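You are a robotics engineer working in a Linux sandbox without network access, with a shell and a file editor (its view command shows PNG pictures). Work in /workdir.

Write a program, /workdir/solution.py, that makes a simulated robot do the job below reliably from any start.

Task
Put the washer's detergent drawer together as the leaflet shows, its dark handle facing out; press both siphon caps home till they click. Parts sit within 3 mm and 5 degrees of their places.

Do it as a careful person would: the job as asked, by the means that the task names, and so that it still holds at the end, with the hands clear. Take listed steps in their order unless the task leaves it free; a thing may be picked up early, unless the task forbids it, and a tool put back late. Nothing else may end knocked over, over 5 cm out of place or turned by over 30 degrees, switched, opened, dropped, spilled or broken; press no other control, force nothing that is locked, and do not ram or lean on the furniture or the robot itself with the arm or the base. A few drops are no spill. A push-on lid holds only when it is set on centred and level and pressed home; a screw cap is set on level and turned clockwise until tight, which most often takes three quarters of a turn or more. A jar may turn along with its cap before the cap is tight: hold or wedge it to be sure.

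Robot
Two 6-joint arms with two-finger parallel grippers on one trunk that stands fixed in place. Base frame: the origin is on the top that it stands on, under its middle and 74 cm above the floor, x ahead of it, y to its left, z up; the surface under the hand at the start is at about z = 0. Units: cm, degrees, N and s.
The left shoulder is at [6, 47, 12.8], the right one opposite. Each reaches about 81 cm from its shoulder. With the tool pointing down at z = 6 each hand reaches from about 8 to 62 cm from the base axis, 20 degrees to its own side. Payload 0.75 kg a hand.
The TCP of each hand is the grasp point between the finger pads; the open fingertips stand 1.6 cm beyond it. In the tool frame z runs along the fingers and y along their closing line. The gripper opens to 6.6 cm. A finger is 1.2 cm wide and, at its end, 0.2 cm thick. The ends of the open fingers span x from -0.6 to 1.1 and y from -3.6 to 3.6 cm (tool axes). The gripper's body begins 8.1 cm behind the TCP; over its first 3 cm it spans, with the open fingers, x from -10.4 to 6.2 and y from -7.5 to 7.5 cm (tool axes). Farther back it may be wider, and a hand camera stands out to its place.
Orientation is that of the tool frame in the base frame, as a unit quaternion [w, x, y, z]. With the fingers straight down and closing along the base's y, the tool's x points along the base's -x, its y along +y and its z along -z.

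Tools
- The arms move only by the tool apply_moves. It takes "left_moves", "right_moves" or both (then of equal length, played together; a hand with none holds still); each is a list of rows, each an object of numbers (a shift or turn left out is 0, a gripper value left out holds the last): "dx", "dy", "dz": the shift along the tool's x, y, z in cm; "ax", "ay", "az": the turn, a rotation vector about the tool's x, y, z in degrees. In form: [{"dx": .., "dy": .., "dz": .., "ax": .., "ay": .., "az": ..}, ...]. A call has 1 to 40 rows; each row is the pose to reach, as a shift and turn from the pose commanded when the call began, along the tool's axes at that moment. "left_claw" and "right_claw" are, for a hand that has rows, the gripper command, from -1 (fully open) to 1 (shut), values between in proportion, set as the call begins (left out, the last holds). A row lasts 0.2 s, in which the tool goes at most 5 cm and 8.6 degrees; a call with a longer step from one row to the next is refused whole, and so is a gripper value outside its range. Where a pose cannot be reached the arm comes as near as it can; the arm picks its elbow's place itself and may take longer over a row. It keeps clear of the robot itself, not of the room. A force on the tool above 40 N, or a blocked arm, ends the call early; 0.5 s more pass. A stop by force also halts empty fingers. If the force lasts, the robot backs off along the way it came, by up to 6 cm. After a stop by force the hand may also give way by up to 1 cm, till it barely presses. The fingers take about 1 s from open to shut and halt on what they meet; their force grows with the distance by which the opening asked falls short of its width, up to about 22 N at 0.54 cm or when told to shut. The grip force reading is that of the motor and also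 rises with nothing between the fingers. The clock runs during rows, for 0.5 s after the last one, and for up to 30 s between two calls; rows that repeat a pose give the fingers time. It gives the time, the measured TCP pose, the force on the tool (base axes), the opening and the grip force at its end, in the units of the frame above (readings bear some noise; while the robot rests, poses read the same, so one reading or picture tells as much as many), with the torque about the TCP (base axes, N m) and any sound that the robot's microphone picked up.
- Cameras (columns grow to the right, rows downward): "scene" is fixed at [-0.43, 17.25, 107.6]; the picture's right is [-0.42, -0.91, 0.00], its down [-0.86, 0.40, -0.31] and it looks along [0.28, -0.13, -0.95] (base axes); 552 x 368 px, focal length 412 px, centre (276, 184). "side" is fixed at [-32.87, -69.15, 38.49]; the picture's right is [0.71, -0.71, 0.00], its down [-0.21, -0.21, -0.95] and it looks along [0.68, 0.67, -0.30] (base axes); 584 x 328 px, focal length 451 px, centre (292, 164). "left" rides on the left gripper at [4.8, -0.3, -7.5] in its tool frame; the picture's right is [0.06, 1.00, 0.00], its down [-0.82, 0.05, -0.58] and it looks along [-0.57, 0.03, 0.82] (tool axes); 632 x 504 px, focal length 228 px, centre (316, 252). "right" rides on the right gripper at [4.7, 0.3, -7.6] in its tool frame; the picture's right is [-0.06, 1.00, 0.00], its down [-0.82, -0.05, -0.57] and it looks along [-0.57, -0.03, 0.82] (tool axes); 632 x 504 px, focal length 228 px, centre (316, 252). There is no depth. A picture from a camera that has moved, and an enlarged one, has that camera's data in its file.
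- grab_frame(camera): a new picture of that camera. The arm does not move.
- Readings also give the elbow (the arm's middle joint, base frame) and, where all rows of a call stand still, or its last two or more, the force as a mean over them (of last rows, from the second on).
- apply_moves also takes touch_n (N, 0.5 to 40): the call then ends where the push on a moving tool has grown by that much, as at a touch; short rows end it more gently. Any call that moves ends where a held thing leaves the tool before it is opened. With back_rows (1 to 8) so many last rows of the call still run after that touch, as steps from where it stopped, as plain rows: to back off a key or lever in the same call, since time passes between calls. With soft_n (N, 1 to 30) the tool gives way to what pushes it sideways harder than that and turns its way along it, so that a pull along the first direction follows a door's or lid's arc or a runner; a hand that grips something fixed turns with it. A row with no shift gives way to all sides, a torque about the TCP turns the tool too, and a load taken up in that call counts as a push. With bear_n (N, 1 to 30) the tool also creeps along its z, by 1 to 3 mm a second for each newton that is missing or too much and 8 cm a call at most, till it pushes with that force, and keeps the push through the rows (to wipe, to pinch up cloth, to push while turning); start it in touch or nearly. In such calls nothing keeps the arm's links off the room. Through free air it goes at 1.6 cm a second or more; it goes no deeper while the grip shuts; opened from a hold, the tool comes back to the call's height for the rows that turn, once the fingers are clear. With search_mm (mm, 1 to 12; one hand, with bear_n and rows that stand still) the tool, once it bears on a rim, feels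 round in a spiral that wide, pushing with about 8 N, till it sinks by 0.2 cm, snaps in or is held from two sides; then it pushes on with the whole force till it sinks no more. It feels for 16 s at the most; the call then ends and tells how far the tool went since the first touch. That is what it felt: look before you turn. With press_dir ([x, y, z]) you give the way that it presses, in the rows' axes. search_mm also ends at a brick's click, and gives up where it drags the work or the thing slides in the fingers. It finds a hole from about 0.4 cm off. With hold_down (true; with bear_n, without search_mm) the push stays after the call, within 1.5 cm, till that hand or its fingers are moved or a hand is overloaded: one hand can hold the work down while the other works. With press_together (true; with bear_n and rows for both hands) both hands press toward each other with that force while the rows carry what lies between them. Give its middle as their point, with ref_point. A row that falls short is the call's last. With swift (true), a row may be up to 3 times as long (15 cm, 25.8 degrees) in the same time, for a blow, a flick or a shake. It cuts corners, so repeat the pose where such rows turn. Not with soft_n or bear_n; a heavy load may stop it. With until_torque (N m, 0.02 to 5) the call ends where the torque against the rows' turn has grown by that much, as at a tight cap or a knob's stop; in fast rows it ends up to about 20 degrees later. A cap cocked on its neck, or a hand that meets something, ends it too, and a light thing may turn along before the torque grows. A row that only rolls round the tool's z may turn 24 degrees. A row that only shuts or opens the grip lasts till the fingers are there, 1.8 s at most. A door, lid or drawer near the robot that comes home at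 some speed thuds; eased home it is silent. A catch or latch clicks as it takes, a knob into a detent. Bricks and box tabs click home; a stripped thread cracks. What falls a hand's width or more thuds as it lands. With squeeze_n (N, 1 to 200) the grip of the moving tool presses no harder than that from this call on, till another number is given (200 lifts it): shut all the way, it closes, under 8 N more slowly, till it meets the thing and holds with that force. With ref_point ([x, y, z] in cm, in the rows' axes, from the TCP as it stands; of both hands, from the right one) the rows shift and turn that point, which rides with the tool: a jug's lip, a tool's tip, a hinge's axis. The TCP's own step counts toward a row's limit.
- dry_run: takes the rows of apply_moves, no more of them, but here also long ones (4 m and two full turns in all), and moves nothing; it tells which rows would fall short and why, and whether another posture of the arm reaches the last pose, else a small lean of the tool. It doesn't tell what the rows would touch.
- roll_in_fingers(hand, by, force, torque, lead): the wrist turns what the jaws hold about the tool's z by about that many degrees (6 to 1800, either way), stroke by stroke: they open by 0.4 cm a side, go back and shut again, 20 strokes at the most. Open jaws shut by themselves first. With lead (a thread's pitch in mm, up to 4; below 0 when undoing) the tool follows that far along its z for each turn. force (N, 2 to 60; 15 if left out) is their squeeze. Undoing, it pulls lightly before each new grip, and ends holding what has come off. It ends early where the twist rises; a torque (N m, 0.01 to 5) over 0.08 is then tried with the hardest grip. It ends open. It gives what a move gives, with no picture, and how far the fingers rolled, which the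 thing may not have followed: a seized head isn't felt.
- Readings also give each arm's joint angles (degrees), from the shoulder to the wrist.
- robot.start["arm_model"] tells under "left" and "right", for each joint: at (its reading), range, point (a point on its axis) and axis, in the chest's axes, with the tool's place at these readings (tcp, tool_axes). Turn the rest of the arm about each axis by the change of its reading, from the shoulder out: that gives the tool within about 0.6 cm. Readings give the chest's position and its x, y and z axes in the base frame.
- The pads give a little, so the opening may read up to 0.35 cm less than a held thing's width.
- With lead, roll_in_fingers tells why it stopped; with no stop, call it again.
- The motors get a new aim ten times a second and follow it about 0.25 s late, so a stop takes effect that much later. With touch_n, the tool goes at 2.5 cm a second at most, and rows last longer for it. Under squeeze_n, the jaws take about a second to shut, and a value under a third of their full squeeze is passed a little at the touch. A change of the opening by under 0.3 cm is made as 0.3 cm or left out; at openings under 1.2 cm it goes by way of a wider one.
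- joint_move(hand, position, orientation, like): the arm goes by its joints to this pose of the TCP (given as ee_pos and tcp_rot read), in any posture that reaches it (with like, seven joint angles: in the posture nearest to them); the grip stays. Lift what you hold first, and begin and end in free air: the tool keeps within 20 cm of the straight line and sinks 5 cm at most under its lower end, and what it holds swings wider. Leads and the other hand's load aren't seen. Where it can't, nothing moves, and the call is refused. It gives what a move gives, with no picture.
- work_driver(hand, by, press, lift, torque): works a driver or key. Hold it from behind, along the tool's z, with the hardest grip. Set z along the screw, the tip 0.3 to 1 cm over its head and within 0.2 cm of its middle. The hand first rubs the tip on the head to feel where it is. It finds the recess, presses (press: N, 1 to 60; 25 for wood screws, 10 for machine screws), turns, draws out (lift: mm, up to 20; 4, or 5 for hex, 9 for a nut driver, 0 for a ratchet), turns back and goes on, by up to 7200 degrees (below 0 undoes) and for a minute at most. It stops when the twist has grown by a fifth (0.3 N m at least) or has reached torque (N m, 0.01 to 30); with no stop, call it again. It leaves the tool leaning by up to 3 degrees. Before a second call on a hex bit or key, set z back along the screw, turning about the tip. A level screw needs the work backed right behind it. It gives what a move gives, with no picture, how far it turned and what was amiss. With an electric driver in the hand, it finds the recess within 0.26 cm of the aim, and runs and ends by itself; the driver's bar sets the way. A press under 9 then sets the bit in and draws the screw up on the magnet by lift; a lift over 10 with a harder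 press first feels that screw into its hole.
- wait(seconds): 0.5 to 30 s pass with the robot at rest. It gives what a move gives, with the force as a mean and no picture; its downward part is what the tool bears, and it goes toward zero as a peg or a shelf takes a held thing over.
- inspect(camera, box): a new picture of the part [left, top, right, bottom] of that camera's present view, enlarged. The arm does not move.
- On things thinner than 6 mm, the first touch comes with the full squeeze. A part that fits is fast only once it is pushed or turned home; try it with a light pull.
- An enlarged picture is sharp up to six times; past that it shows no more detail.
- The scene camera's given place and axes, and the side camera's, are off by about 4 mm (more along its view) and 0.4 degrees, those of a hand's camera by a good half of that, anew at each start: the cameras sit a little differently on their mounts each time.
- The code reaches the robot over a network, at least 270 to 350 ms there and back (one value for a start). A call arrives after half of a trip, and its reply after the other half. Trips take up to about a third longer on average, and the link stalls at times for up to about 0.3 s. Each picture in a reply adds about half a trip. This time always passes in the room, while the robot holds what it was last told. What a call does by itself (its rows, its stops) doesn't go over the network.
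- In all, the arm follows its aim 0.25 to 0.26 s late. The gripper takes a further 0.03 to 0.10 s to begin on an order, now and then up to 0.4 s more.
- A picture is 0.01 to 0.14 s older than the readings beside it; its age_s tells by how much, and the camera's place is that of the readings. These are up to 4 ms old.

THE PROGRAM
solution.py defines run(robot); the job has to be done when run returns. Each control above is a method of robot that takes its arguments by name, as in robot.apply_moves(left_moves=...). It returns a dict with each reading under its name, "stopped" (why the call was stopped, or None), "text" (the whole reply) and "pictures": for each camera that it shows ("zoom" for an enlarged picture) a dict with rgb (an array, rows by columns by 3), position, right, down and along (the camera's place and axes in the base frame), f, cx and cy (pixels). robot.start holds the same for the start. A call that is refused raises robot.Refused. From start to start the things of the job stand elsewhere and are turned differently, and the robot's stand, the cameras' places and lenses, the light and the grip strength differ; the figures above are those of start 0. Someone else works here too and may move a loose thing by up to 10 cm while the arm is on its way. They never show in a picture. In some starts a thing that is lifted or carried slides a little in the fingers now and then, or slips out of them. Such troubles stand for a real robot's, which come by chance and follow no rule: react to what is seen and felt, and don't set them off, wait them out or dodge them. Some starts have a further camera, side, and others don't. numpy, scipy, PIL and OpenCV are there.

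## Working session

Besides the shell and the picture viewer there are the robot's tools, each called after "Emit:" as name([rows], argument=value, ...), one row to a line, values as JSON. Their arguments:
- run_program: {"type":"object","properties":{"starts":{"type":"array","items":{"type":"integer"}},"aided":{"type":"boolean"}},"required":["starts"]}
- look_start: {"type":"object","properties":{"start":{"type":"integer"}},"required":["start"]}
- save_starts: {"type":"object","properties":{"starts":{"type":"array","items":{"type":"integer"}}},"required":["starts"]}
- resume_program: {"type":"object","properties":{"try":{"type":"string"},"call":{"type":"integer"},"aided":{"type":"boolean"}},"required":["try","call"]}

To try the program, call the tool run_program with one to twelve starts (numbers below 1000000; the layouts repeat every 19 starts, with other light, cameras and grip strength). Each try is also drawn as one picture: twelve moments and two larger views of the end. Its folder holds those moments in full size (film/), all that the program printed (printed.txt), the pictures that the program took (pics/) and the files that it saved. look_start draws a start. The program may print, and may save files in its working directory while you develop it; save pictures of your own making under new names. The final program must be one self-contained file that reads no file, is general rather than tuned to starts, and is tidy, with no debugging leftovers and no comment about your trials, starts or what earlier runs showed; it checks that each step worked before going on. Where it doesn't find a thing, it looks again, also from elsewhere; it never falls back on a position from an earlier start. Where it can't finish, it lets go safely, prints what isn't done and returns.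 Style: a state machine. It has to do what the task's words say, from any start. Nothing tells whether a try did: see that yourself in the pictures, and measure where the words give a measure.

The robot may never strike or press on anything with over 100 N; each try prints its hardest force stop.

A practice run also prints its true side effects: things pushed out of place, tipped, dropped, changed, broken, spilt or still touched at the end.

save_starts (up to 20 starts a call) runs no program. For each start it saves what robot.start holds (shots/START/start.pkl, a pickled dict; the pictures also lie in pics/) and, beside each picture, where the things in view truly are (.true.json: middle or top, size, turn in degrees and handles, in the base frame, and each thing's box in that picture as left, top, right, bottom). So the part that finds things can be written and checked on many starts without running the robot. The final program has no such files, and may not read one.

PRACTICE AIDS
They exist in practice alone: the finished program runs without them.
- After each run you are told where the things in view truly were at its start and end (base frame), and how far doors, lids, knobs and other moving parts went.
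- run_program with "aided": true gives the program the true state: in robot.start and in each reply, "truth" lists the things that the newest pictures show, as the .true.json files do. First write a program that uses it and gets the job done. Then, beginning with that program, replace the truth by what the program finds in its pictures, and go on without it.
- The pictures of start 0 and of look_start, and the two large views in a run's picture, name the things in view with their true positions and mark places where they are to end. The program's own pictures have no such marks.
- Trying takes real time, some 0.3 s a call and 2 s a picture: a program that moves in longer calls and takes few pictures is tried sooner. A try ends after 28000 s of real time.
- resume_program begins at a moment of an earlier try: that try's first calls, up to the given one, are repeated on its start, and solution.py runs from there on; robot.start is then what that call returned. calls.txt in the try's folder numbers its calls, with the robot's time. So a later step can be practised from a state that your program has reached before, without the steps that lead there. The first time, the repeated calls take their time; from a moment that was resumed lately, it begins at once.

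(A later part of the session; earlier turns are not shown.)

Emit:
run_program(starts=[65,75,59,67,57,62,63,64,66,68,69,71])

```text
start 65: the program ran to its end; ended at 1209 s after 561 calls; force stops 0; side effects: none; picture: runs/024_start65/film.png
truly, at the start (base frame, cm): detergent drawer body middle [21.0, 7.5, 2.2], turned -116.0 degrees; divider wall middle [33.3, 35.2, 3.7], turned -62.0 degrees; divider wall middle [37.5, 27.3, 3.7], turned -62.0 degrees; liquid gate middle [35.4, 31.3, 3.7], turned -62.0 degrees; softener insert middle [6.4, -10.5, 2.9], turned 40.0 degrees; bleach insert middle [32.8, -21.8, 2.9], turned -55.0 degrees; drawer fascia middle [37.8, -9.4, 3.0], turned -3.0 degrees; blue siphon cap middle [40.1, 0.2, 1.1], turned -11.0 degrees; green siphon cap middle [42.4, -17.1, 1.1], turned -170.0 degrees; slotted holder middle [35.4, 31.3, 1.1], turned -62.0 degrees; leaflet middle [59.1, 8.0, 13.3], turned -90.0 degrees
truly, at the end (base frame, cm): detergent drawer body middle [21.1, 7.4, 2.2], turned -116.0 degrees; divider wall middle [23.4, 9.4, 3.3], turned 64.0 degrees; divider wall middle [21.0, 4.5, 3.3], turned 64.0 degrees; liquid gate middle [25.5, 11.7, 3.3], turned 154.0 degrees; softener insert middle [18.5, 8.8, 3.3], turned -116.0 degrees; bleach insert middle [16.1, 3.7, 3.3], turned 64.0 degrees; drawer fascia middle [12.0, 11.8, 3.8], turned -116.0 degrees; blue siphon cap middle [27.7, 4.3, 3.2], turned -51.0 degrees; green siphon cap middle [25.3, -0.7, 3.2], turned -33.0 degrees; slotted holder middle [35.2, 31.5, 1.1], turned -63.0 degrees
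calls 561 real 1625 seated 8

start 75: the program ran to its end; ended at 1368 s after 666 calls; force stops 0; side effects: none; picture: runs/024_start75/film.png
truly, at the start (base frame, cm): detergent drawer body middle [24.3, -2.8, 2.2], turned 90.0 degrees; divider wall middle [14.4, 24.4, 3.7], turned -113.0 degrees; divider wall middle [10.9, 16.2, 3.7], turned -113.0 degrees; liquid gate middle [12.6, 20.3, 3.7], turned -113.0 degrees; softener insert middle [27.0, -18.5, 2.9], turned -86.0 degrees; bleach insert middle [29.5, -37.5, 2.9], turned 80.0 degrees; drawer fascia middle [16.5, -27.5, 3.0], turned -92.0 degrees; blue siphon cap middle [10.6, -21.8, 1.1], turned -132.0 degrees; green siphon cap middle [49.1, -28.9, 1.1], turned 97.0 degrees; leaflet middle [49.1, -2.0, 13.3], turned -90.0 degrees; slotted holder middle [12.6, 20.3, 1.1], turned -113.0 degrees
truly, at the end (base frame, cm): detergent drawer body middle [26.8, 0.7, 2.2], turned 96.0 degrees; divider wall middle [25.5, 3.3, 3.3], turned -84.0 degrees; divider wall middle [26.2, -2.1, 3.3], turned -84.0 degrees; liquid gate middle [25.4, -5.3, 3.3], turned 6.0 degrees; softener insert middle [29.8, 1.0, 3.3], turned 96.0 degrees; bleach insert middle [29.2, 6.6, 3.3], turned -84.0 degrees; drawer fascia middle [36.9, 1.7, 3.8], turned 95.0 degrees; blue siphon cap middle [19.6, -0.1, 3.2], turned 15.0 degrees; green siphon cap middle [19.1, 5.4, 3.2], turned -7.0 degrees; slotted holder middle [12.7, 20.7, 1.1], turned -114.0 degrees
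calls 666 real 1871 seated 8

start 59: the program ran to its end; ended at 1216 s after 578 calls; force stops 0; side effects: none; picture: runs/024_start59/film.png
truly, at the start (base frame, cm): detergent drawer body middle [18.8, 2.9, 2.2], turned -94.0 degrees; divider wall middle [10.6, 26.3, 3.7], turned -63.0 degrees; divider wall middle [14.7, 18.3, 3.7], turned -63.0 degrees; liquid gate middle [12.6, 22.3, 3.7], turned -63.0 degrees; softener insert middle [4.6, -18.9, 2.9], turned -61.0 degrees; bleach insert middle [23.5, -17.1, 2.9], turned 38.0 degrees; drawer fascia middle [36.6, -27.9, 3.0], turned -174.0 degrees; blue siphon cap middle [13.8, -27.0, 1.1], turned -91.0 degrees; green siphon cap middle [30.5, -15.2, 1.1], turned 92.0 degrees; leaflet middle [44.1, 3.0, 13.3], turned -90.0 degrees; slotted holder middle [12.6, 22.3, 1.1], turned -63.0 degrees
truly, at the end (base frame, cm): detergent drawer body middle [21.1, 4.4, 2.2], turned -98.0 degrees; divider wall middle [22.5, 6.9, 3.3], turned -98.0 degrees; divider wall middle [21.7, 1.6, 3.3], turned -98.0 degrees; liquid gate middle [23.9, 9.8, 3.3], turned -8.0 degrees; softener insert middle [18.1, 4.7, 3.3], turned 82.0 degrees; bleach insert middle [17.4, -0.5, 3.3], turned 82.0 degrees; drawer fascia middle [11.1, 5.8, 3.8], turned -98.0 degrees; blue siphon cap middle [28.3, 3.4, 3.2], turned -78.0 degrees; green siphon cap middle [27.5, -2.0, 3.2], turned -80.0 degrees; slotted holder middle [12.4, 22.8, 1.1], turned -64.0 degrees
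calls 578 real 1649 seated 8

start 67: the program ran to its end; ended at 1163 s after 567 calls; force stops 0; side effects: none; picture: runs/024_start67/film.png
truly, at the start (base frame, cm): detergent drawer body middle [22.6, -0.9, 2.2], turned -98.0 degrees; divider wall middle [27.4, 21.6, 3.7], turned -92.0 degrees; divider wall middle [27.0, 12.6, 3.7], turned -92.0 degrees; liquid gate middle [27.2, 17.1, 3.7], turned -92.0 degrees; softener insert middle [54.8, -21.3, 2.9], turned -82.0 degrees; bleach insert middle [46.8, -32.7, 2.9], turned 155.0 degrees; drawer fascia middle [17.1, -29.5, 3.0], turned 166.0 degrees; blue siphon cap middle [41.4, 6.1, 1.1], turned 97.0 degrees; green siphon cap middle [31.5, -19.0, 1.1], turned 68.0 degrees; leaflet middle [55.5, 8.7, 13.3], turned -90.0 degrees; slotted holder middle [27.2, 17.1, 1.1], turned -92.0 degrees
truly, at the end (base frame, cm): detergent drawer body middle [25.0, 0.9, 2.2], turned -109.0 degrees; divider wall middle [27.0, 3.1, 3.3], turned 71.0 degrees; divider wall middle [25.2, -2.0, 3.3], turned 71.0 degrees; liquid gate middle [28.8, 5.6, 3.3], turned -19.0 degrees; softener insert middle [22.2, 1.7, 3.3], turned -109.0 degrees; bleach insert middle [20.4, -3.5, 3.3], turned -108.0 degrees; drawer fascia middle [15.5, 4.1, 3.8], turned -109.0 degrees; blue siphon cap middle [31.9, -1.4, 3.2], turned 36.0 degrees; green siphon cap middle [30.1, -6.6, 3.2], turned -43.0 degrees; slotted holder middle [27.0, 17.9, 1.1], turned -95.0 degrees
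calls 567 real 1578 seated 8

start 57: the program ran to its end; ended at 1110 s after 543 calls; force stops 0; side effects: none; picture: runs/024_start57/film.png
truly, at the start (base frame, cm): detergent drawer body middle [21.8, -3.4, 2.2], turned -67.0 degrees; divider wall middle [25.0, 21.8, 3.7], turned -85.0 degrees; divider wall middle [25.7, 12.8, 3.7], turned -85.0 degrees; liquid gate middle [25.4, 17.3, 3.7], turned -85.0 degrees; softener insert middle [24.2, -33.2, 2.9], turned -7.0 degrees; bleach insert middle [46.3, -31.1, 2.9], turned -148.0 degrees; drawer fascia middle [27.1, -23.1, 3.0], turned 1.0 degrees; blue siphon cap middle [39.0, 10.0, 1.1], turned -75.0 degrees; green siphon cap middle [8.5, -27.1, 1.1], turned 56.0 degrees; slotted holder middle [25.4, 17.3, 1.1], turned -85.0 degrees
truly, at the end (base frame, cm): detergent drawer body middle [24.0, -3.5, 2.2], turned -69.0 degrees; divider wall middle [24.0, -0.7, 3.3], turned 111.0 degrees; divider wall middle [25.9, -5.7, 3.3], turned -69.0 degrees; liquid gate middle [23.9, 2.5, 3.3], turned -159.0 degrees; softener insert middle [21.3, -4.6, 3.3], turned -68.0 degrees; bleach insert middle [23.3, -9.7, 3.3], turned -68.0 degrees; drawer fascia middle [14.6, -7.2, 3.8], turned -69.0 degrees; blue siphon cap middle [30.7, -0.9, 3.2], turned 27.0 degrees; green siphon cap middle [32.8, -6.0, 3.2], turned -48.0 degrees; slotted holder middle [25.3, 17.5, 1.1], turned -86.0 degrees
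calls 543 real 1602 seated 8

start 62: the program ran to its end; ended at 1194 s after 590 calls; force stops 0; side effects: none; picture: runs/024_start62/film.png
truly, at the start (base frame, cm): detergent drawer body middle [36.2, 3.2, 2.2], turned -96.0 degrees; divider wall middle [40.1, 28.6, 3.7], turned -100.0 degrees; divider wall middle [38.6, 19.7, 3.7], turned -100.0 degrees; liquid gate middle [39.3, 24.1, 3.7], turned -100.0 degrees; softener insert middle [34.7, -13.4, 2.9], turned -97.0 degrees; bleach insert middle [32.7, -20.8, 2.9], turned 95.0 degrees; drawer fascia middle [23.5, -21.4, 3.0], turned -109.0 degrees; blue siphon cap middle [48.5, -22.8, 1.1], turned 62.0 degrees; green siphon cap middle [45.7, -11.8, 1.1], turned 114.0 degrees; slotted holder middle [39.3, 24.1, 1.1], turned -100.0 degrees; leaflet middle [64.4, 6.3, 13.3], turned -90.0 degrees
truly, at the end (base frame, cm): detergent drawer body middle [36.2, 2.9, 2.2], turned -96.0 degrees; divider wall middle [37.6, 5.4, 3.3], turned 84.0 degrees; divider wall middle [37.1, 0.1, 3.3], turned -96.0 degrees; liquid gate middle [38.9, 8.3, 3.3], turned 174.0 degrees; softener insert middle [33.3, 3.2, 3.3], turned 84.0 degrees; bleach insert middle [32.8, -2.2, 3.3], turned 84.0 degrees; drawer fascia middle [28.9, -41.6, 1.1], turned 142.0 degrees; blue siphon cap middle [43.5, 2.2, 3.2], turned -87.0 degrees; green siphon cap middle [42.9, -3.3, 3.2], turned -69.0 degrees; slotted holder middle [39.3, 24.3, 1.1], turned -99.0 degrees
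calls 590 real 1599 seated 7

start 63: the program ran to its end; ended at 1134 s after 518 calls; force stops 0; side effects: none; picture: runs/024_start63/film.png
truly, at the start (base frame, cm): detergent drawer body middle [29.7, 2.8, 2.2], turned -88.0 degrees; divider wall middle [34.3, 27.2, 3.7], turned -52.0 degrees; divider wall middle [39.9, 20.1, 3.7], turned -52.0 degrees; liquid gate middle [37.1, 23.6, 3.7], turned -52.0 degrees; softener insert middle [47.0, -7.4, 2.9], turned 86.0 degrees; bleach insert middle [43.8, -20.6, 2.9], turned 45.0 degrees; drawer fascia middle [29.1, -18.6, 3.0], turned 7.0 degrees; blue siphon cap middle [22.2, -8.7, 1.0], turned -131.0 degrees; green siphon cap middle [47.1, 4.4, 1.1], turned -124.0 degrees; slotted holder middle [37.1, 23.6, 1.1], turned -52.0 degrees; leaflet middle [63.7, 5.2, 13.3], turned -90.0 degrees
truly, at the end (base frame, cm): detergent drawer body middle [29.7, 2.9, 2.2], turned -88.0 degrees; divider wall middle [30.8, 5.7, 3.3], turned 92.0 degrees; divider wall middle [30.9, 0.3, 3.3], turned 92.0 degrees; liquid gate middle [31.6, 8.7, 3.3], turned -178.0 degrees; softener insert middle [26.8, 3.0, 3.3], turned 92.0 degrees; bleach insert middle [26.9, -2.8, 3.3], turned 92.0 degrees; drawer fascia middle [19.7, 2.6, 3.8], turned -88.0 degrees; blue siphon cap middle [37.0, 3.2, 3.2], turned -48.0 degrees; green siphon cap middle [37.2, -2.3, 3.2], turned -33.0 degrees; slotted holder middle [36.7, 24.0, 1.1], turned -52.0 degrees
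calls 518 real 1572 seated 8

start 64: the program ran to its end; ended at 1098 s after 511 calls; force stops 0; side effects: none; picture: runs/024_start64/film.png
truly, at the start (base frame, cm): detergent drawer body middle [27.5, -2.3, 2.2], turned -103.0 degrees; divider wall middle [29.0, 23.5, 3.7], turned -107.0 degrees; divider wall middle [26.3, 14.9, 3.7], turned -107.0 degrees; liquid gate middle [27.6, 19.2, 3.7], turned -107.0 degrees; softener insert middle [2.8, -11.3, 2.9], turned -64.0 degrees; bleach insert middle [54.5, -28.1, 2.9], turned 136.0 degrees; drawer fascia middle [28.1, -31.1, 3.0], turned -87.0 degrees; blue siphon cap middle [35.2, -18.9, 1.1], turned -103.0 degrees; green siphon cap middle [42.4, -25.8, 1.1], turned -82.0 degrees; slotted holder middle [27.6, 19.2, 1.1], turned -107.0 degrees; leaflet middle [54.9, 1.0, 13.3], turned -88.0 degrees
truly, at the end (base frame, cm): detergent drawer body middle [27.7, -2.8, 2.2], turned -103.0 degrees; divider wall middle [28.2, -5.7, 3.3], turned -103.0 degrees; divider wall middle [29.4, -0.4, 3.3], turned 77.0 degrees; liquid gate middle [31.0, 2.3, 3.3], turned -13.0 degrees; softener insert middle [24.8, -2.2, 3.3], turned -103.0 degrees; bleach insert middle [23.6, -7.6, 3.3], turned 77.0 degrees; drawer fascia middle [17.8, -0.6, 3.8], turned -103.0 degrees; blue siphon cap middle [34.8, -4.4, 3.2], turned -53.0 degrees; green siphon cap middle [33.5, -9.8, 3.2], turned -31.0 degrees; slotted holder middle [27.6, 19.3, 1.1], turned -107.0 degrees
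calls 511 real 1488 seated 8

start 66: the program ran to its end; ended at 1016 s after 504 calls; force stops 0; side effects: none; picture: runs/024_start66/film.png
truly, at the start (base frame, cm): detergent drawer body middle [21.8, -2.0, 2.2], turned -77.0 degrees; divider wall middle [24.0, 25.5, 3.7], turned -97.0 degrees; divider wall middle [22.8, 16.6, 3.7], turned -97.0 degrees; liquid gate middle [23.4, 21.1, 3.7], turned -97.0 degrees; softener insert middle [44.6, -13.2, 2.9], turned -84.0 degrees; bleach insert middle [33.0, -34.9, 2.9], turned 53.0 degrees; drawer fascia middle [19.8, -29.8, 3.0], turned -124.0 degrees; blue siphon cap middle [36.8, 16.3, 1.1], turned -70.0 degrees; green siphon cap middle [36.2, -25.2, 1.1], turned 118.0 degrees; leaflet middle [59.2, 7.0, 13.3], turned -90.0 degrees; slotted holder middle [23.4, 21.1, 1.1], turned -97.0 degrees
truly, at the end (base frame, cm): detergent drawer body middle [21.9, -1.9, 2.2], turned -77.0 degrees; divider wall middle [22.3, 1.0, 3.3], turned -77.0 degrees; divider wall middle [23.6, -4.3, 3.3], turned -77.0 degrees; liquid gate middle [22.7, 4.1, 3.3], turned 12.0 degrees; softener insert middle [19.0, -2.6, 3.3], turned -77.0 degrees; bleach insert middle [20.3, -7.9, 3.3], turned -77.0 degrees; drawer fascia middle [12.1, -4.0, 3.8], turned -78.0 degrees; blue siphon cap middle [29.0, -0.3, 3.2], turned -67.0 degrees; green siphon cap middle [30.2, -5.7, 3.2], turned -84.0 degrees; slotted holder middle [23.4, 21.0, 1.1], turned -97.0 degrees
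calls 504 real 1390 seated 8

start 68: the program ran to its end; ended at 1070 s after 493 calls; force stops 0; side effects: none; picture: runs/024_start68/film.png
truly, at the start (base frame, cm): detergent drawer body middle [31.1, 4.1, 2.2], turned -94.0 degrees; divider wall middle [29.8, 28.1, 3.7], turned -106.0 degrees; divider wall middle [27.3, 19.4, 3.7], turned -106.0 degrees; liquid gate middle [28.5, 23.7, 3.7], turned -106.0 degrees; softener insert middle [39.4, -15.5, 2.9], turned 89.0 degrees; bleach insert middle [33.0, -30.3, 2.9], turned -136.0 degrees; drawer fascia middle [10.0, -14.5, 3.0], turned -33.0 degrees; blue siphon cap middle [24.4, -16.3, 1.1], turned 100.0 degrees; green siphon cap middle [32.1, -10.2, 1.1], turned -177.0 degrees; slotted holder middle [28.5, 23.7, 1.1], turned -106.0 degrees; leaflet middle [54.1, 3.0, 13.3], turned -90.0 degrees
truly, at the end (base frame, cm): detergent drawer body middle [31.3, 4.0, 2.2], turned -94.0 degrees; divider wall middle [32.1, 1.2, 3.3], turned 86.0 degrees; divider wall middle [32.5, 6.6, 3.3], turned 86.0 degrees; liquid gate middle [33.7, 9.5, 3.3], turned -4.0 degrees; softener insert middle [28.4, 4.2, 3.3], turned -94.0 degrees; bleach insert middle [27.9, -1.3, 3.3], turned -94.0 degrees; drawer fascia middle [21.2, 4.7, 3.8], turned -94.0 degrees; blue siphon cap middle [38.5, 3.5, 3.2], turned 74.0 degrees; green siphon cap middle [38.1, -2.1, 3.2], turned -139.0 degrees; slotted holder middle [28.5, 24.0, 1.1], turned -106.0 degrees
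calls 493 real 1468 seated 8

start 69: the program ran to its end; ended at 1052 s after 505 calls; force stops 0; side effects: none; picture: runs/024_start69/film.png
truly, at the start (base frame, cm): detergent drawer body middle [33.3, 3.0, 2.2], turned -95.0 degrees; divider wall middle [27.2, 25.7, 3.7], turned -86.0 degrees; divider wall middle [27.9, 16.7, 3.7], turned -86.0 degrees; liquid gate middle [27.5, 21.2, 3.7], turned -86.0 degrees; softener insert middle [48.1, -23.3, 2.9], turned -109.0 degrees; bleach insert middle [31.1, -16.2, 2.9], turned -180.0 degrees; drawer fascia middle [13.2, -13.3, 3.0], turned 10.0 degrees; blue siphon cap middle [42.6, -11.9, 1.1], turned -10.0 degrees; green siphon cap middle [31.2, -27.6, 1.1], turned 158.0 degrees; slotted holder middle [27.5, 21.2, 1.1], turned -86.0 degrees; leaflet middle [61.4, 7.9, 13.3], turned -83.0 degrees
truly, at the end (base frame, cm): detergent drawer body middle [33.5, 3.1, 2.2], turned -95.0 degrees; divider wall middle [34.9, 5.7, 3.3], turned -95.0 degrees; divider wall middle [34.4, 0.2, 3.3], turned -95.0 degrees; liquid gate middle [36.1, 8.5, 3.3], turned 175.0 degrees; softener insert middle [30.6, 3.3, 3.3], turned -95.0 degrees; bleach insert middle [30.1, -2.1, 3.3], turned -95.0 degrees; drawer fascia middle [23.5, 4.0, 3.8], turned -95.0 degrees; blue siphon cap middle [40.7, 2.4, 3.2], turned -55.0 degrees; green siphon cap middle [40.3, -3.1, 3.2], turned -49.0 degrees; slotted holder middle [27.3, 21.7, 1.1], turned -85.0 degrees
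calls 505 real 1372 seated 8

start 71: the program ran to its end; ended at 1146 s after 548 calls; force stops 0; side effects: none; picture: runs/024_start71/film.png
truly, at the start (base frame, cm): detergent drawer body middle [28.9, 11.0, 2.2], turned -89.0 degrees; divider wall middle [27.7, 34.1, 3.7], turned -90.0 degrees; divider wall middle [27.7, 25.1, 3.7], turned -90.0 degrees; liquid gate middle [27.7, 29.6, 3.7], turned -90.0 degrees; softener insert middle [27.4, -7.0, 2.9], turned 158.0 degrees; bleach insert middle [7.4, -9.2, 2.9], turned -54.0 degrees; drawer fascia middle [34.8, -29.1, 3.0], turned 4.0 degrees; blue siphon cap middle [10.9, -17.6, 1.1], turned 46.0 degrees; green siphon cap middle [52.9, -21.8, 1.1], turned -163.0 degrees; leaflet middle [57.5, 9.2, 13.3], turned -86.0 degrees; slotted holder middle [27.7, 29.6, 1.1], turned -90.0 degrees
truly, at the end (base frame, cm): detergent drawer body middle [28.7, 11.2, 2.2], turned -89.0 degrees; divider wall middle [29.7, 13.9, 3.3], turned -89.0 degrees; divider wall middle [29.7, 8.5, 3.3], turned -89.0 degrees; liquid gate middle [30.7, 16.9, 3.3], turned 0.0 degrees; softener insert middle [25.7, 11.1, 3.3], turned 90.0 degrees; bleach insert middle [25.8, 5.9, 3.3], turned -89.0 degrees; drawer fascia middle [18.6, 11.1, 3.8], turned -90.0 degrees; blue siphon cap middle [35.9, 11.3, 3.2], turned -106.0 degrees; green siphon cap middle [36.0, 5.7, 3.2], turned -116.0 degrees; slotted holder middle [27.7, 29.8, 1.1], turned -90.0 degrees
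calls 548 real 1648 seated 8
```

```bash
cd /workdir; for s in 57 59 62 63 64 65 66 67 68 69 71 75; do echo "== $s"; grep -E "Setback|Not done|REFUSED|reply|Error|shove" runs/024_start$s/log.txt | grep -v snap | cut -c1-220; done; cat dev/seatrel.py; cat dev/lg.sh; cat dev/x_debug.py
```

```text
== 57
== 59
 408   855 TAKE shove drawer left cost 5.8 lean 0>0
== 62
 165   357    reply apply_moves {'stopped in row 7 (right hand)': 'the held thing left the tool; the commanded pose is now the measured one'} stopped in row 7 (right hand): the held thing left the tool; the commanded pos
 165   359 Setback: the right arm was stopped: stopped in row 7 (right hand): the held thing left the tool; the commanded pose is now the measured one.
 491  1010 Setback: the drawer is not where it was.
 501  1041    reply apply_moves {'heard': 'thud', 'stopped in row 14 (right hand)': 'the held thing left the tool; the commanded pose is now the measured one'} stopped in row 14 (right hand): the held thing left the tool
 501  1046 Setback: the right arm was stopped: stopped in row 14 (right hand): the held thing left the tool; the commanded pose is now the measured one.
 531  1082 Setback: the fascia is not where it was.
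 543  1105 Setback: the fascia is not where it was.
 556  1130 Setback: the fascia is not where it was.
 567  1150 Setback: the fascia is not where it was.
 577  1169 Setback: the fascia is not where it was.
 587  1186 Setback: the fascia is not where it was.
 590  1194 Not done: the fascia is not in.
== 63
 466  1011 Setback: the fascia is not where it was.
== 64
== 65
== 66
== 67
  60   137 Setback: the blue cap is not where it was.
 306   635 Setback: the gate is not where it was.
 464   934 TAKE shove drawer left cost 1.9 lean 0>0
== 68
== 69
  68   160 Setback: the fingers have not closed on the blue cap.
 154   341 Setback: the green cap is not where it was.
== 71
 128   285 Setback: the blue cap is not in the drawer.
 195   425 Setback: the green cap is not where it was.
== 75
 296   646 TAKE shove drawer right cost 1.6 lean 1>1
 479  1015 Setback: the bleach insert is not where it was.
import sys,re,math
for line in sys.stdin:
    it=re.findall(r'([a-z ]+) middle \[([-\d.]+), ([-\d.]+), ([-\d.]+)\], turned ([-\d.]+)',line)
    if not it: continue
    n,x,y,z,a=it[0]; a=math.radians(float(a)); c,s=math.cos(a),math.sin(a); ox,oy=float(x)-1.05*s,float(y)+1.05*c
    print(' | '.join('%s %.2f %.2f %s'%(n.split()[-2][:4],(float(x)-ox)*c+(float(y)-oy)*s,-(float(x)-ox)*s+(float(y)-oy)*c,z) for n,x,y,z,_ in it[1:9]))
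#!/bin/bash
# lg.sh RUNDIR FROM TO [grep -v pattern]
grep -v -E "^ +(File|r = |self\.|~|job|state)${4:+|$4}" runs/$1/log.txt | awk -v a=${2:-0} -v b=${3:-99999} '$1+0>=a && $1+0<=b' | sed -E 's/-0\./-./g; s/([ [|a-z])0\./\1./g; s/ +/ /g' | cut -c1-200
import pickle, sys, time, traceback, os
np.set_printoptions(precision=2, suppress=True, linewidth=200)
_LOG = open('log.txt', 'w'); _S = dict(n=0, calls=0, pics=0, world=None, depth=0, t0=time.time()); _KEEP = {}
_print = print
def print(*a):
    w = _S['world']
    _print('%4d %5.0f' % (_S['calls'], w.link.reply.get('time_s', 0) if w else 0), *a, file=_LOG, flush=True)
def _say(*a):
    print(*a); _print(*a)
def _draw(view, edges, text):
    im = np.ascontiguousarray((255 * (view.rgb.clip(0, 255) / 255) ** 0.75).astype(np.uint8))
    for e in edges:
        if e.view is not view or not len(e.p): continue
        u = view.pixels(carry(e.part.T, e.p))
        ok = ((np.abs(e.misfit()[0]) < 2 * e.sharpness()[:, None]) * e.weight).max(1) > 0.2
        for q, o, v in zip(u, ok, e.open):
            cv2.circle(im, tuple(int(x) for x in np.round(q * 16)), 14, (0, 255, 255) if o else (255, 0, 0) if v else (255, 0, 255), -1, cv2.LINE_AA, 4)
    cv2.putText(im, text, (5, 20), 0, 0.6, (255, 255, 0), 2)
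    return im[..., ::-1]
_PAIRS = {}
_fit = fit
def share(edges):
    return soundness(edges)
def fit(pairs, ties, others, reach):
    for v, p in pairs: _PAIRS.setdefault(v, {})[p] = list(others)
    return _fit(pairs, ties, others, reach)
def _flush(tag):
    out = []
    for v, parts in _PAIRS.items():
        ed = [Edges(v, p, [o for o in oth if o.T is not None]).search(4) for p, oth in parts.items() if p.T is not None]
        txt = '%d:%s ' % (v.number, v.name[0]) + ' '.join('%s%.2f' % (e.part.name[:2], share([e])) for e in ed)
        cv2.imwrite('v%03d.jpg' % v.number, _draw(v, ed, txt + ' ' + tag), [1, 88]); out.append(txt)
        _KEEP[v.number].update(fitted=v.camera.T, poses={t.name: t.T for t in _S['world'].things})
    _PAIRS.clear()
    return ' | '.join(out)
_view = World.view
def _view2(self, hand=None, around=None):
    v = _view(self, hand, around); _S['n'] += 1; v.number, v.name = _S['n'], hand.side if hand else 'scene'
    _KEEP[v.number] = dict(name=v.name, png=cv2.imencode('.png', v.rgb.clip(0, 255).astype(np.uint8))[1], blind=np.packbits(v.blind > 0), f=v.f, centre=v.centre, camera=v.camera.T,
                           before={t.name: t.T for t in self.things}, seated=[p.name for p in self.parts if p.seated], tools=[h.tool() for h in self.hands], loads=[h.load and h.load.name for h in self.hands], q=[h.joints() for h in self.hands], call=_S['calls'])
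    return v
World.view = _view2
def _fmt(T):
    v = to_twist(T); return '[%.2f %.2f %.2f|%.1f %.1f %.1f]' % (*v[:3], *np.degrees(v[3:]))
def _wrap(cls, name, after=None, before=None):
    f = getattr(cls, name, None)
    if f is None: return
    def g(self, *a, **k):
        if before: print(before(self, *a, **k))
        try:
            r = f(self, *a, **k)
        except Trouble as t:
            if not hasattr(t, 'said'): t.said = True; print('  !!', name, t, _flush(name))
            raise
        if name == 'look' and len(a[0]) == 2: return r
        if after: print(' ', name, after(self, r, *a, **k), _flush(name))
        return r
    g.__name__ = name
    setattr(cls, name, g)
def _rel(part):
    w = _S['world']; T = inv(w.drawer.T @ part.seat) @ part.T
    return _fmt(min((T @ t for t in part.twins), key=lambda X: gap(X, np.eye(4))[1]))
def _mv(m): return '%s %s %s cost %.1f lean %.0f>%.0f' % (m.purpose, m.thing.name, m.hand.side, m.cost, angle_between((m.start @ m.grip.T)[:3, 2], -UP), angle_between((m.end @ m.grip.T)[:3, 2], -UP))
def _drift(h): return _fmt(inv(h.calibration.links(h.joints())[3]) @ h.tool())
_wrap(World, 'confirm', lambda s, r, t, *a, **k: '%s %s %s' % (t.name, r, None if t.T is None else place_of(t, t.T).round(1)))
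_wrap(Calibration, 'learn', before=lambda s, q, c, cov: '  learn %s %s %s' % (s.side, _fmt(inv(s.camera(q)) @ c), _flush('cal')))
_wrap(Skills, 'look', lambda s, r, h, t, a=None: '%s %s drift %s' % (t.name, place_of(t, t.T).round(1), _drift(h[0])))
_wrap(Skills, 'examine', lambda s, r, p: '%s %s' % (p.name, place_of(p, p.T).round(1)))
_wrap(Skills, 'take', lambda s, r, m: 'opening %.2f slip %s' % (m.hand.opening(), _fmt(inv(m.grip.T) @ m.hand.grip)), lambda s, m: 'TAKE ' + _mv(m))
_wrap(Skills, 'observe', lambda s, r, h: '%s grip %s dr %s q%.2f' % (_rel(h.load), _fmt(inv(h.hold.T) @ h.grip), place_of(s.world.drawer, s.world.drawer.T).round(1), _S['q']))
_wrap(Skills, 'release', lambda s, r, m: '%s %s q%.2f' % (r, _rel(m.thing), _S['q']))
_wrap(Skills, 'press', lambda s, r, p: s.world.link.clicks)
_wrap(Skills, 'search', lambda s, r, t: '%s %s' % (t.name, r))
_wrap(Skills, 'touch_down', lambda s, r, m: '')
_wrap(Skills, 'get_clear', lambda s, r, h: '%s %s' % (h.side, h.load and h.load.name))
_wrap(Skills, 'insert', before=lambda s, m: 'INSERT %s q %s' % (_mv(m), m.hand.calibration.readings_for(m.end @ m.grip.T).round()))
_wrap(World, 'find_side_wall', lambda s, r, h: s.side_wall)
_wrap(Hand, 'set_command', lambda s, r, q: '%s %s %s' % (s.side, (s.joints() - q).round(2), s.link.reply['stopped']))
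_best = best_fit
def best_fit(*a, **k):
    r = _best(*a, **k); _S['q'] = r[0]; return r
_ARM = []
_send = Hand._send_rows
def _send2(self, path, options):
    _send(self, path, options)
    _ARM.append((_S['calls'], self.side, self.command, self.joints(), len(path)))
    if self.load is not None and getattr(self.load, 'seat', None) is not None and np.linalg.norm((inv(_S['world'].drawer.T @ self.load.seat) @ self.load.T)[:2, 3]) < 2:
        print('      at', _rel(self.load), np.round(self.link.reply[self.side + '_ft_force']))
Hand._send_rows = _send2
class _Robot:
    def __init__(s, r): s.r, s.start, s.Refused = r, r.start, r.Refused
    def __getattr__(s, n):
        def g(**k):
            _S['calls'] += 1
            try: r = getattr(s.r, n)(**k)
            except s.Refused as e:
                print('   REFUSED', n, e); raise
            odd = {k: v for k, v in r.items() if k not in s.start and k not in ('pictures', 'truth', 'text') and v is not None and 'mean' not in k and 'joints allow' not in k and 'so far' not in k and k != 'taken' and 'times; it' not in k}
            if odd or r.get('stopped'): print('   reply', n, odd, r.get('stopped'))
            if r.get('truth'): _S['truth'] = r['truth']
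            return r
        return g
def run(robot):
    try:
        job = _S['job'] = Job(_Robot(robot)); _S['world'] = job.world
        job.run()
    except Exception:
        print(traceback.format_exc()); _print(traceback.format_exc()[-300:])
    print(_flush('end'))
    pickle.dump(_ARM, open('arm.pkl', 'wb'))
    pickle.dump(_KEEP, open('views.pkl', 'wb'))
    _say('calls', _S['calls'], 'real %.0f' % (time.time() - _S['t0']), 'seated', sum(p.seated for p in _S['world'].parts))
```

View /workdir/runs/024_start62/film.png

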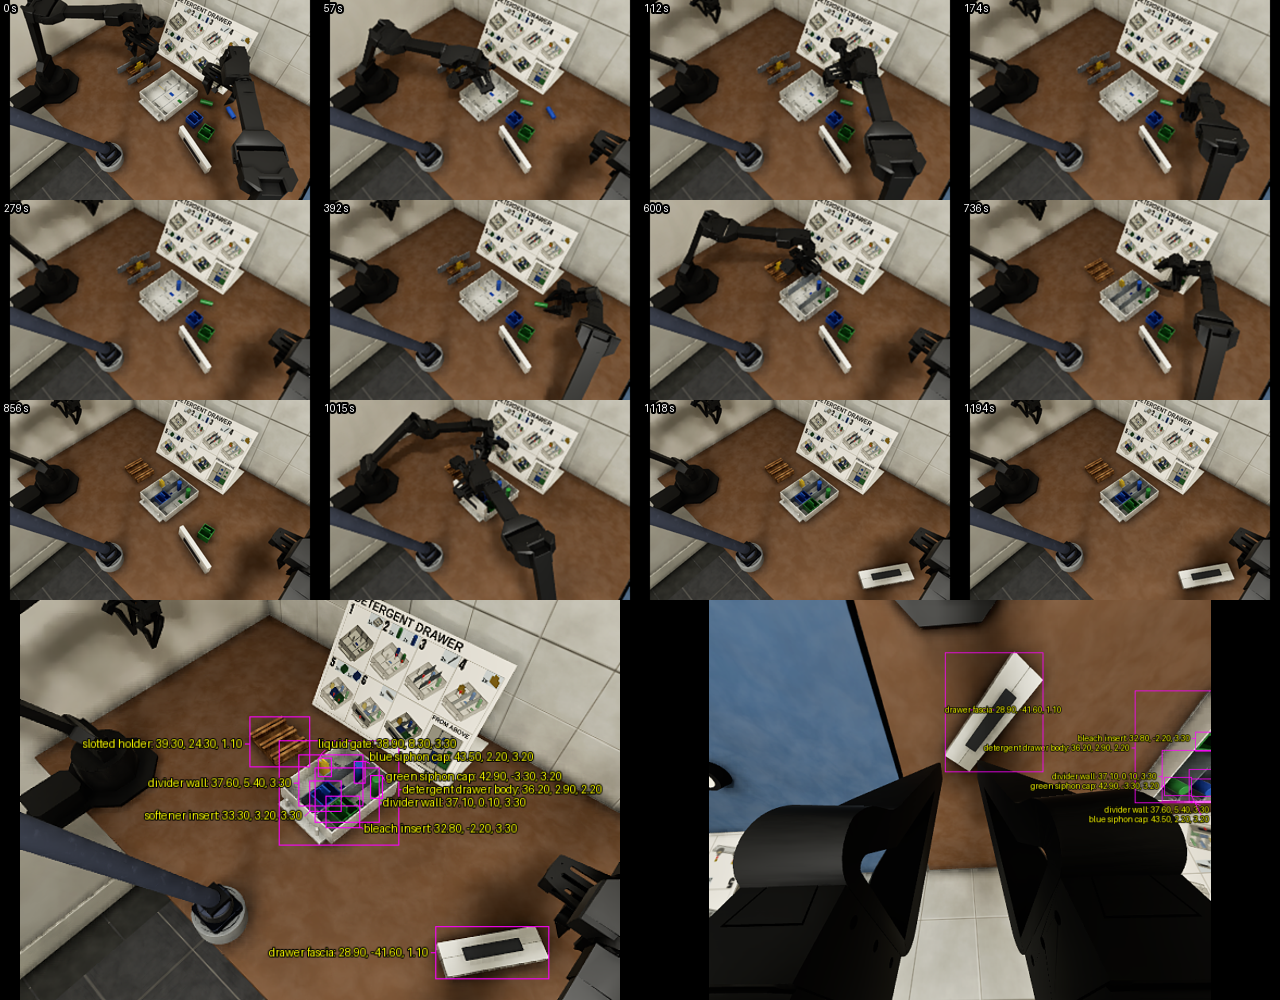

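```bash
cd /workdir; bash dev/lg.sh 024_start62 150 185 'confirm (dra|left|right|gate)'; echo ...; bash dev/lg.sh 024_start62 462 545 'confirm dra'
```

```text
 155 338 confirm green cap True [ 49.1 -18. -61. ] 60:s gr.67
 155 338 TAKE seat green cap right cost 2.5 lean 43>47
 159 349 look green cap [ 49.2 -18. -60.5] drift [.12 -.01 -.11|.0 .1 .0] 61:r gr.95
 161 351 look green cap [ 49.2 -17.9 -60.4] drift [.13 -.02 -.11|.0 .1 .0] 62:r gr.94
 164 357 take opening 2.00 slip [-.06 .00 .05|.0 -.1 .0] 
 165 357 reply apply_moves {'stopped in row 7 (right hand)': 'the held thing left the tool; the commanded pose is now the measured one'} stopped in row 7 (right hand): the held thing left the tool; th
 165 359 Setback: the right arm was stopped: stopped in row 7 (right hand): the held thing left the tool; the commanded pose is now the measured one.
 166 360 set_command right [-.01 .4 -.11 -.06 .15 .01] None 
 168 363 get_clear right None 
 173 371 confirm green cap True [ 48.8 -18. 120. ] 65:s gr.70
 176 380 look green cap [ 48.9 -18. 118.7] drift [-.13 -.02 -.05|.0 -.1 -.0] 66:r gr.60
 176 380 examine green cap [ 48.9 -18. -61.3] 
 176 380 TAKE seat green cap right cost 2.7 lean 50>40
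 179 385 look green cap [ 48.9 -18. -60.3] drift [-.12 .00 -.10|.0 -.1 -.0] 67:r gr.61
 181 388 look green cap [ 48.9 -17.9 -60.1] drift [-.12 .00 -.12|.0 -.1 -.0] 68:r gr.58
 184 394 take opening 1.97 slip [.06 -.00 -.02|.0 .1 .0] 
 185 396 INSERT seat green cap right cost 2.7 lean 50>40 q [ 41. 32. 87. 43. 40. 108.]
...
 464 942 release True [-.11 .03 .00|-.0 -.4 .0] q.71 161:r dr.85 bl.90 | 162:l dr.81 bl.63
 471 961 confirm fascia True [ 23.7 -22. 71.1] 165:s fa.76
 474 971 look fascia [ 23.6 -22.1 71.1] drift [-.04 -.01 -.03|.5 .4 -.2] 166:r fa.78
 474 971 examine fascia [ 23.6 -22.1 -108.9] 
 474 971 TAKE seat fascia right cost .2 lean 12>12
 478 981 look fascia [ 23.6 -22.3 -108.6] drift [-.01 .02 .08|-.0 -.0 -.0] 167:r fa.82
 480 983 look fascia [ 23.6 -22.4 -108.6] drift [-.02 .01 .10|-.0 -.1 -.0] 168:r fa.79
 483 989 take opening 1.74 slip [-.02 .00 .01|.0 .2 -.0] 
 484 992 INSERT seat fascia right cost .2 lean 12>12 q [ 67. 35. 71. 2. 63. -16.]
 486 1000 at [.11 .02 6.51|-.0 -.5 -.1] [-1. -3. -1.]
 491 1010 !! look the drawer is not where it was 169:r dr.67 | 170:l dr.12
 491 1010 Setback: the drawer is not where it was.
 493 1020 get_clear left None 
 494 1021 at [.04 -.04 6.30|-.0 -.5 .0] [-1. -2. -1.]
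 494 1021 get_clear right fascia 
 501 1041 reply apply_moves {'heard': 'thud', 'stopped in row 14 (right hand)': 'the held thing left the tool; the commanded pose is now the measured one'} stopped in row 14 (right hand): the held thi
 501 1046 !! touch_down the right arm was stopped: stopped in row 14 (right hand): the held thing left the tool; the commanded pose is now the measured one 
 501 1046 Setback: the right arm was stopped: stopped in row 14 (right hand): the held thing left the tool; the commanded pose is now the measured one.
 502 1047 set_command right [ .07 .03 .05 -. -.07 .08] None 
 504 1050 get_clear right None 
 508 1053 confirm fascia False None 175:s 
 509 1053 confirm fascia False None 176:s 
 510 1053 confirm fascia False None 177:s 
 513 1053 confirm fascia False None 180:s 
 514 1053 confirm fascia False None 181:s 
 515 1053 confirm fascia False None 182:s 
 518 1053 confirm fascia False None 185:s 
 519 1053 confirm fascia False None 186:s 
 520 1053 confirm fascia False None 187:s 
 522 1053 confirm fascia False None 189:s 
 523 1053 confirm fascia False None 190:s 
 524 1053 confirm fascia False None 191:s 
 526 1053 confirm fascia False None 193:s 
 527 1053 confirm fascia True [-5.6 25.2 90. ] 194:s fa.74
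 528 1074 set_command left [-. -.05 .09 . -.04 .11] None 
 531 1082 !! look the fascia is not where it was 195:l fa.06
 531 1082 Setback: the fascia is not where it was.
 532 1084 get_clear left None 
 537 1091 confirm fascia False [-5.6 25.2 90. ] 198:s fa.43
 539 1091 confirm fascia False None 200:s 
 540 1091 confirm fascia True [-5.6 25.2 90. ] 201:s fa.83
 543 1105 !! look the fascia is not where it was 202:l fa.04
 543 1105 Setback: the fascia is not where it was.
 545 1109 get_clear left None 
```

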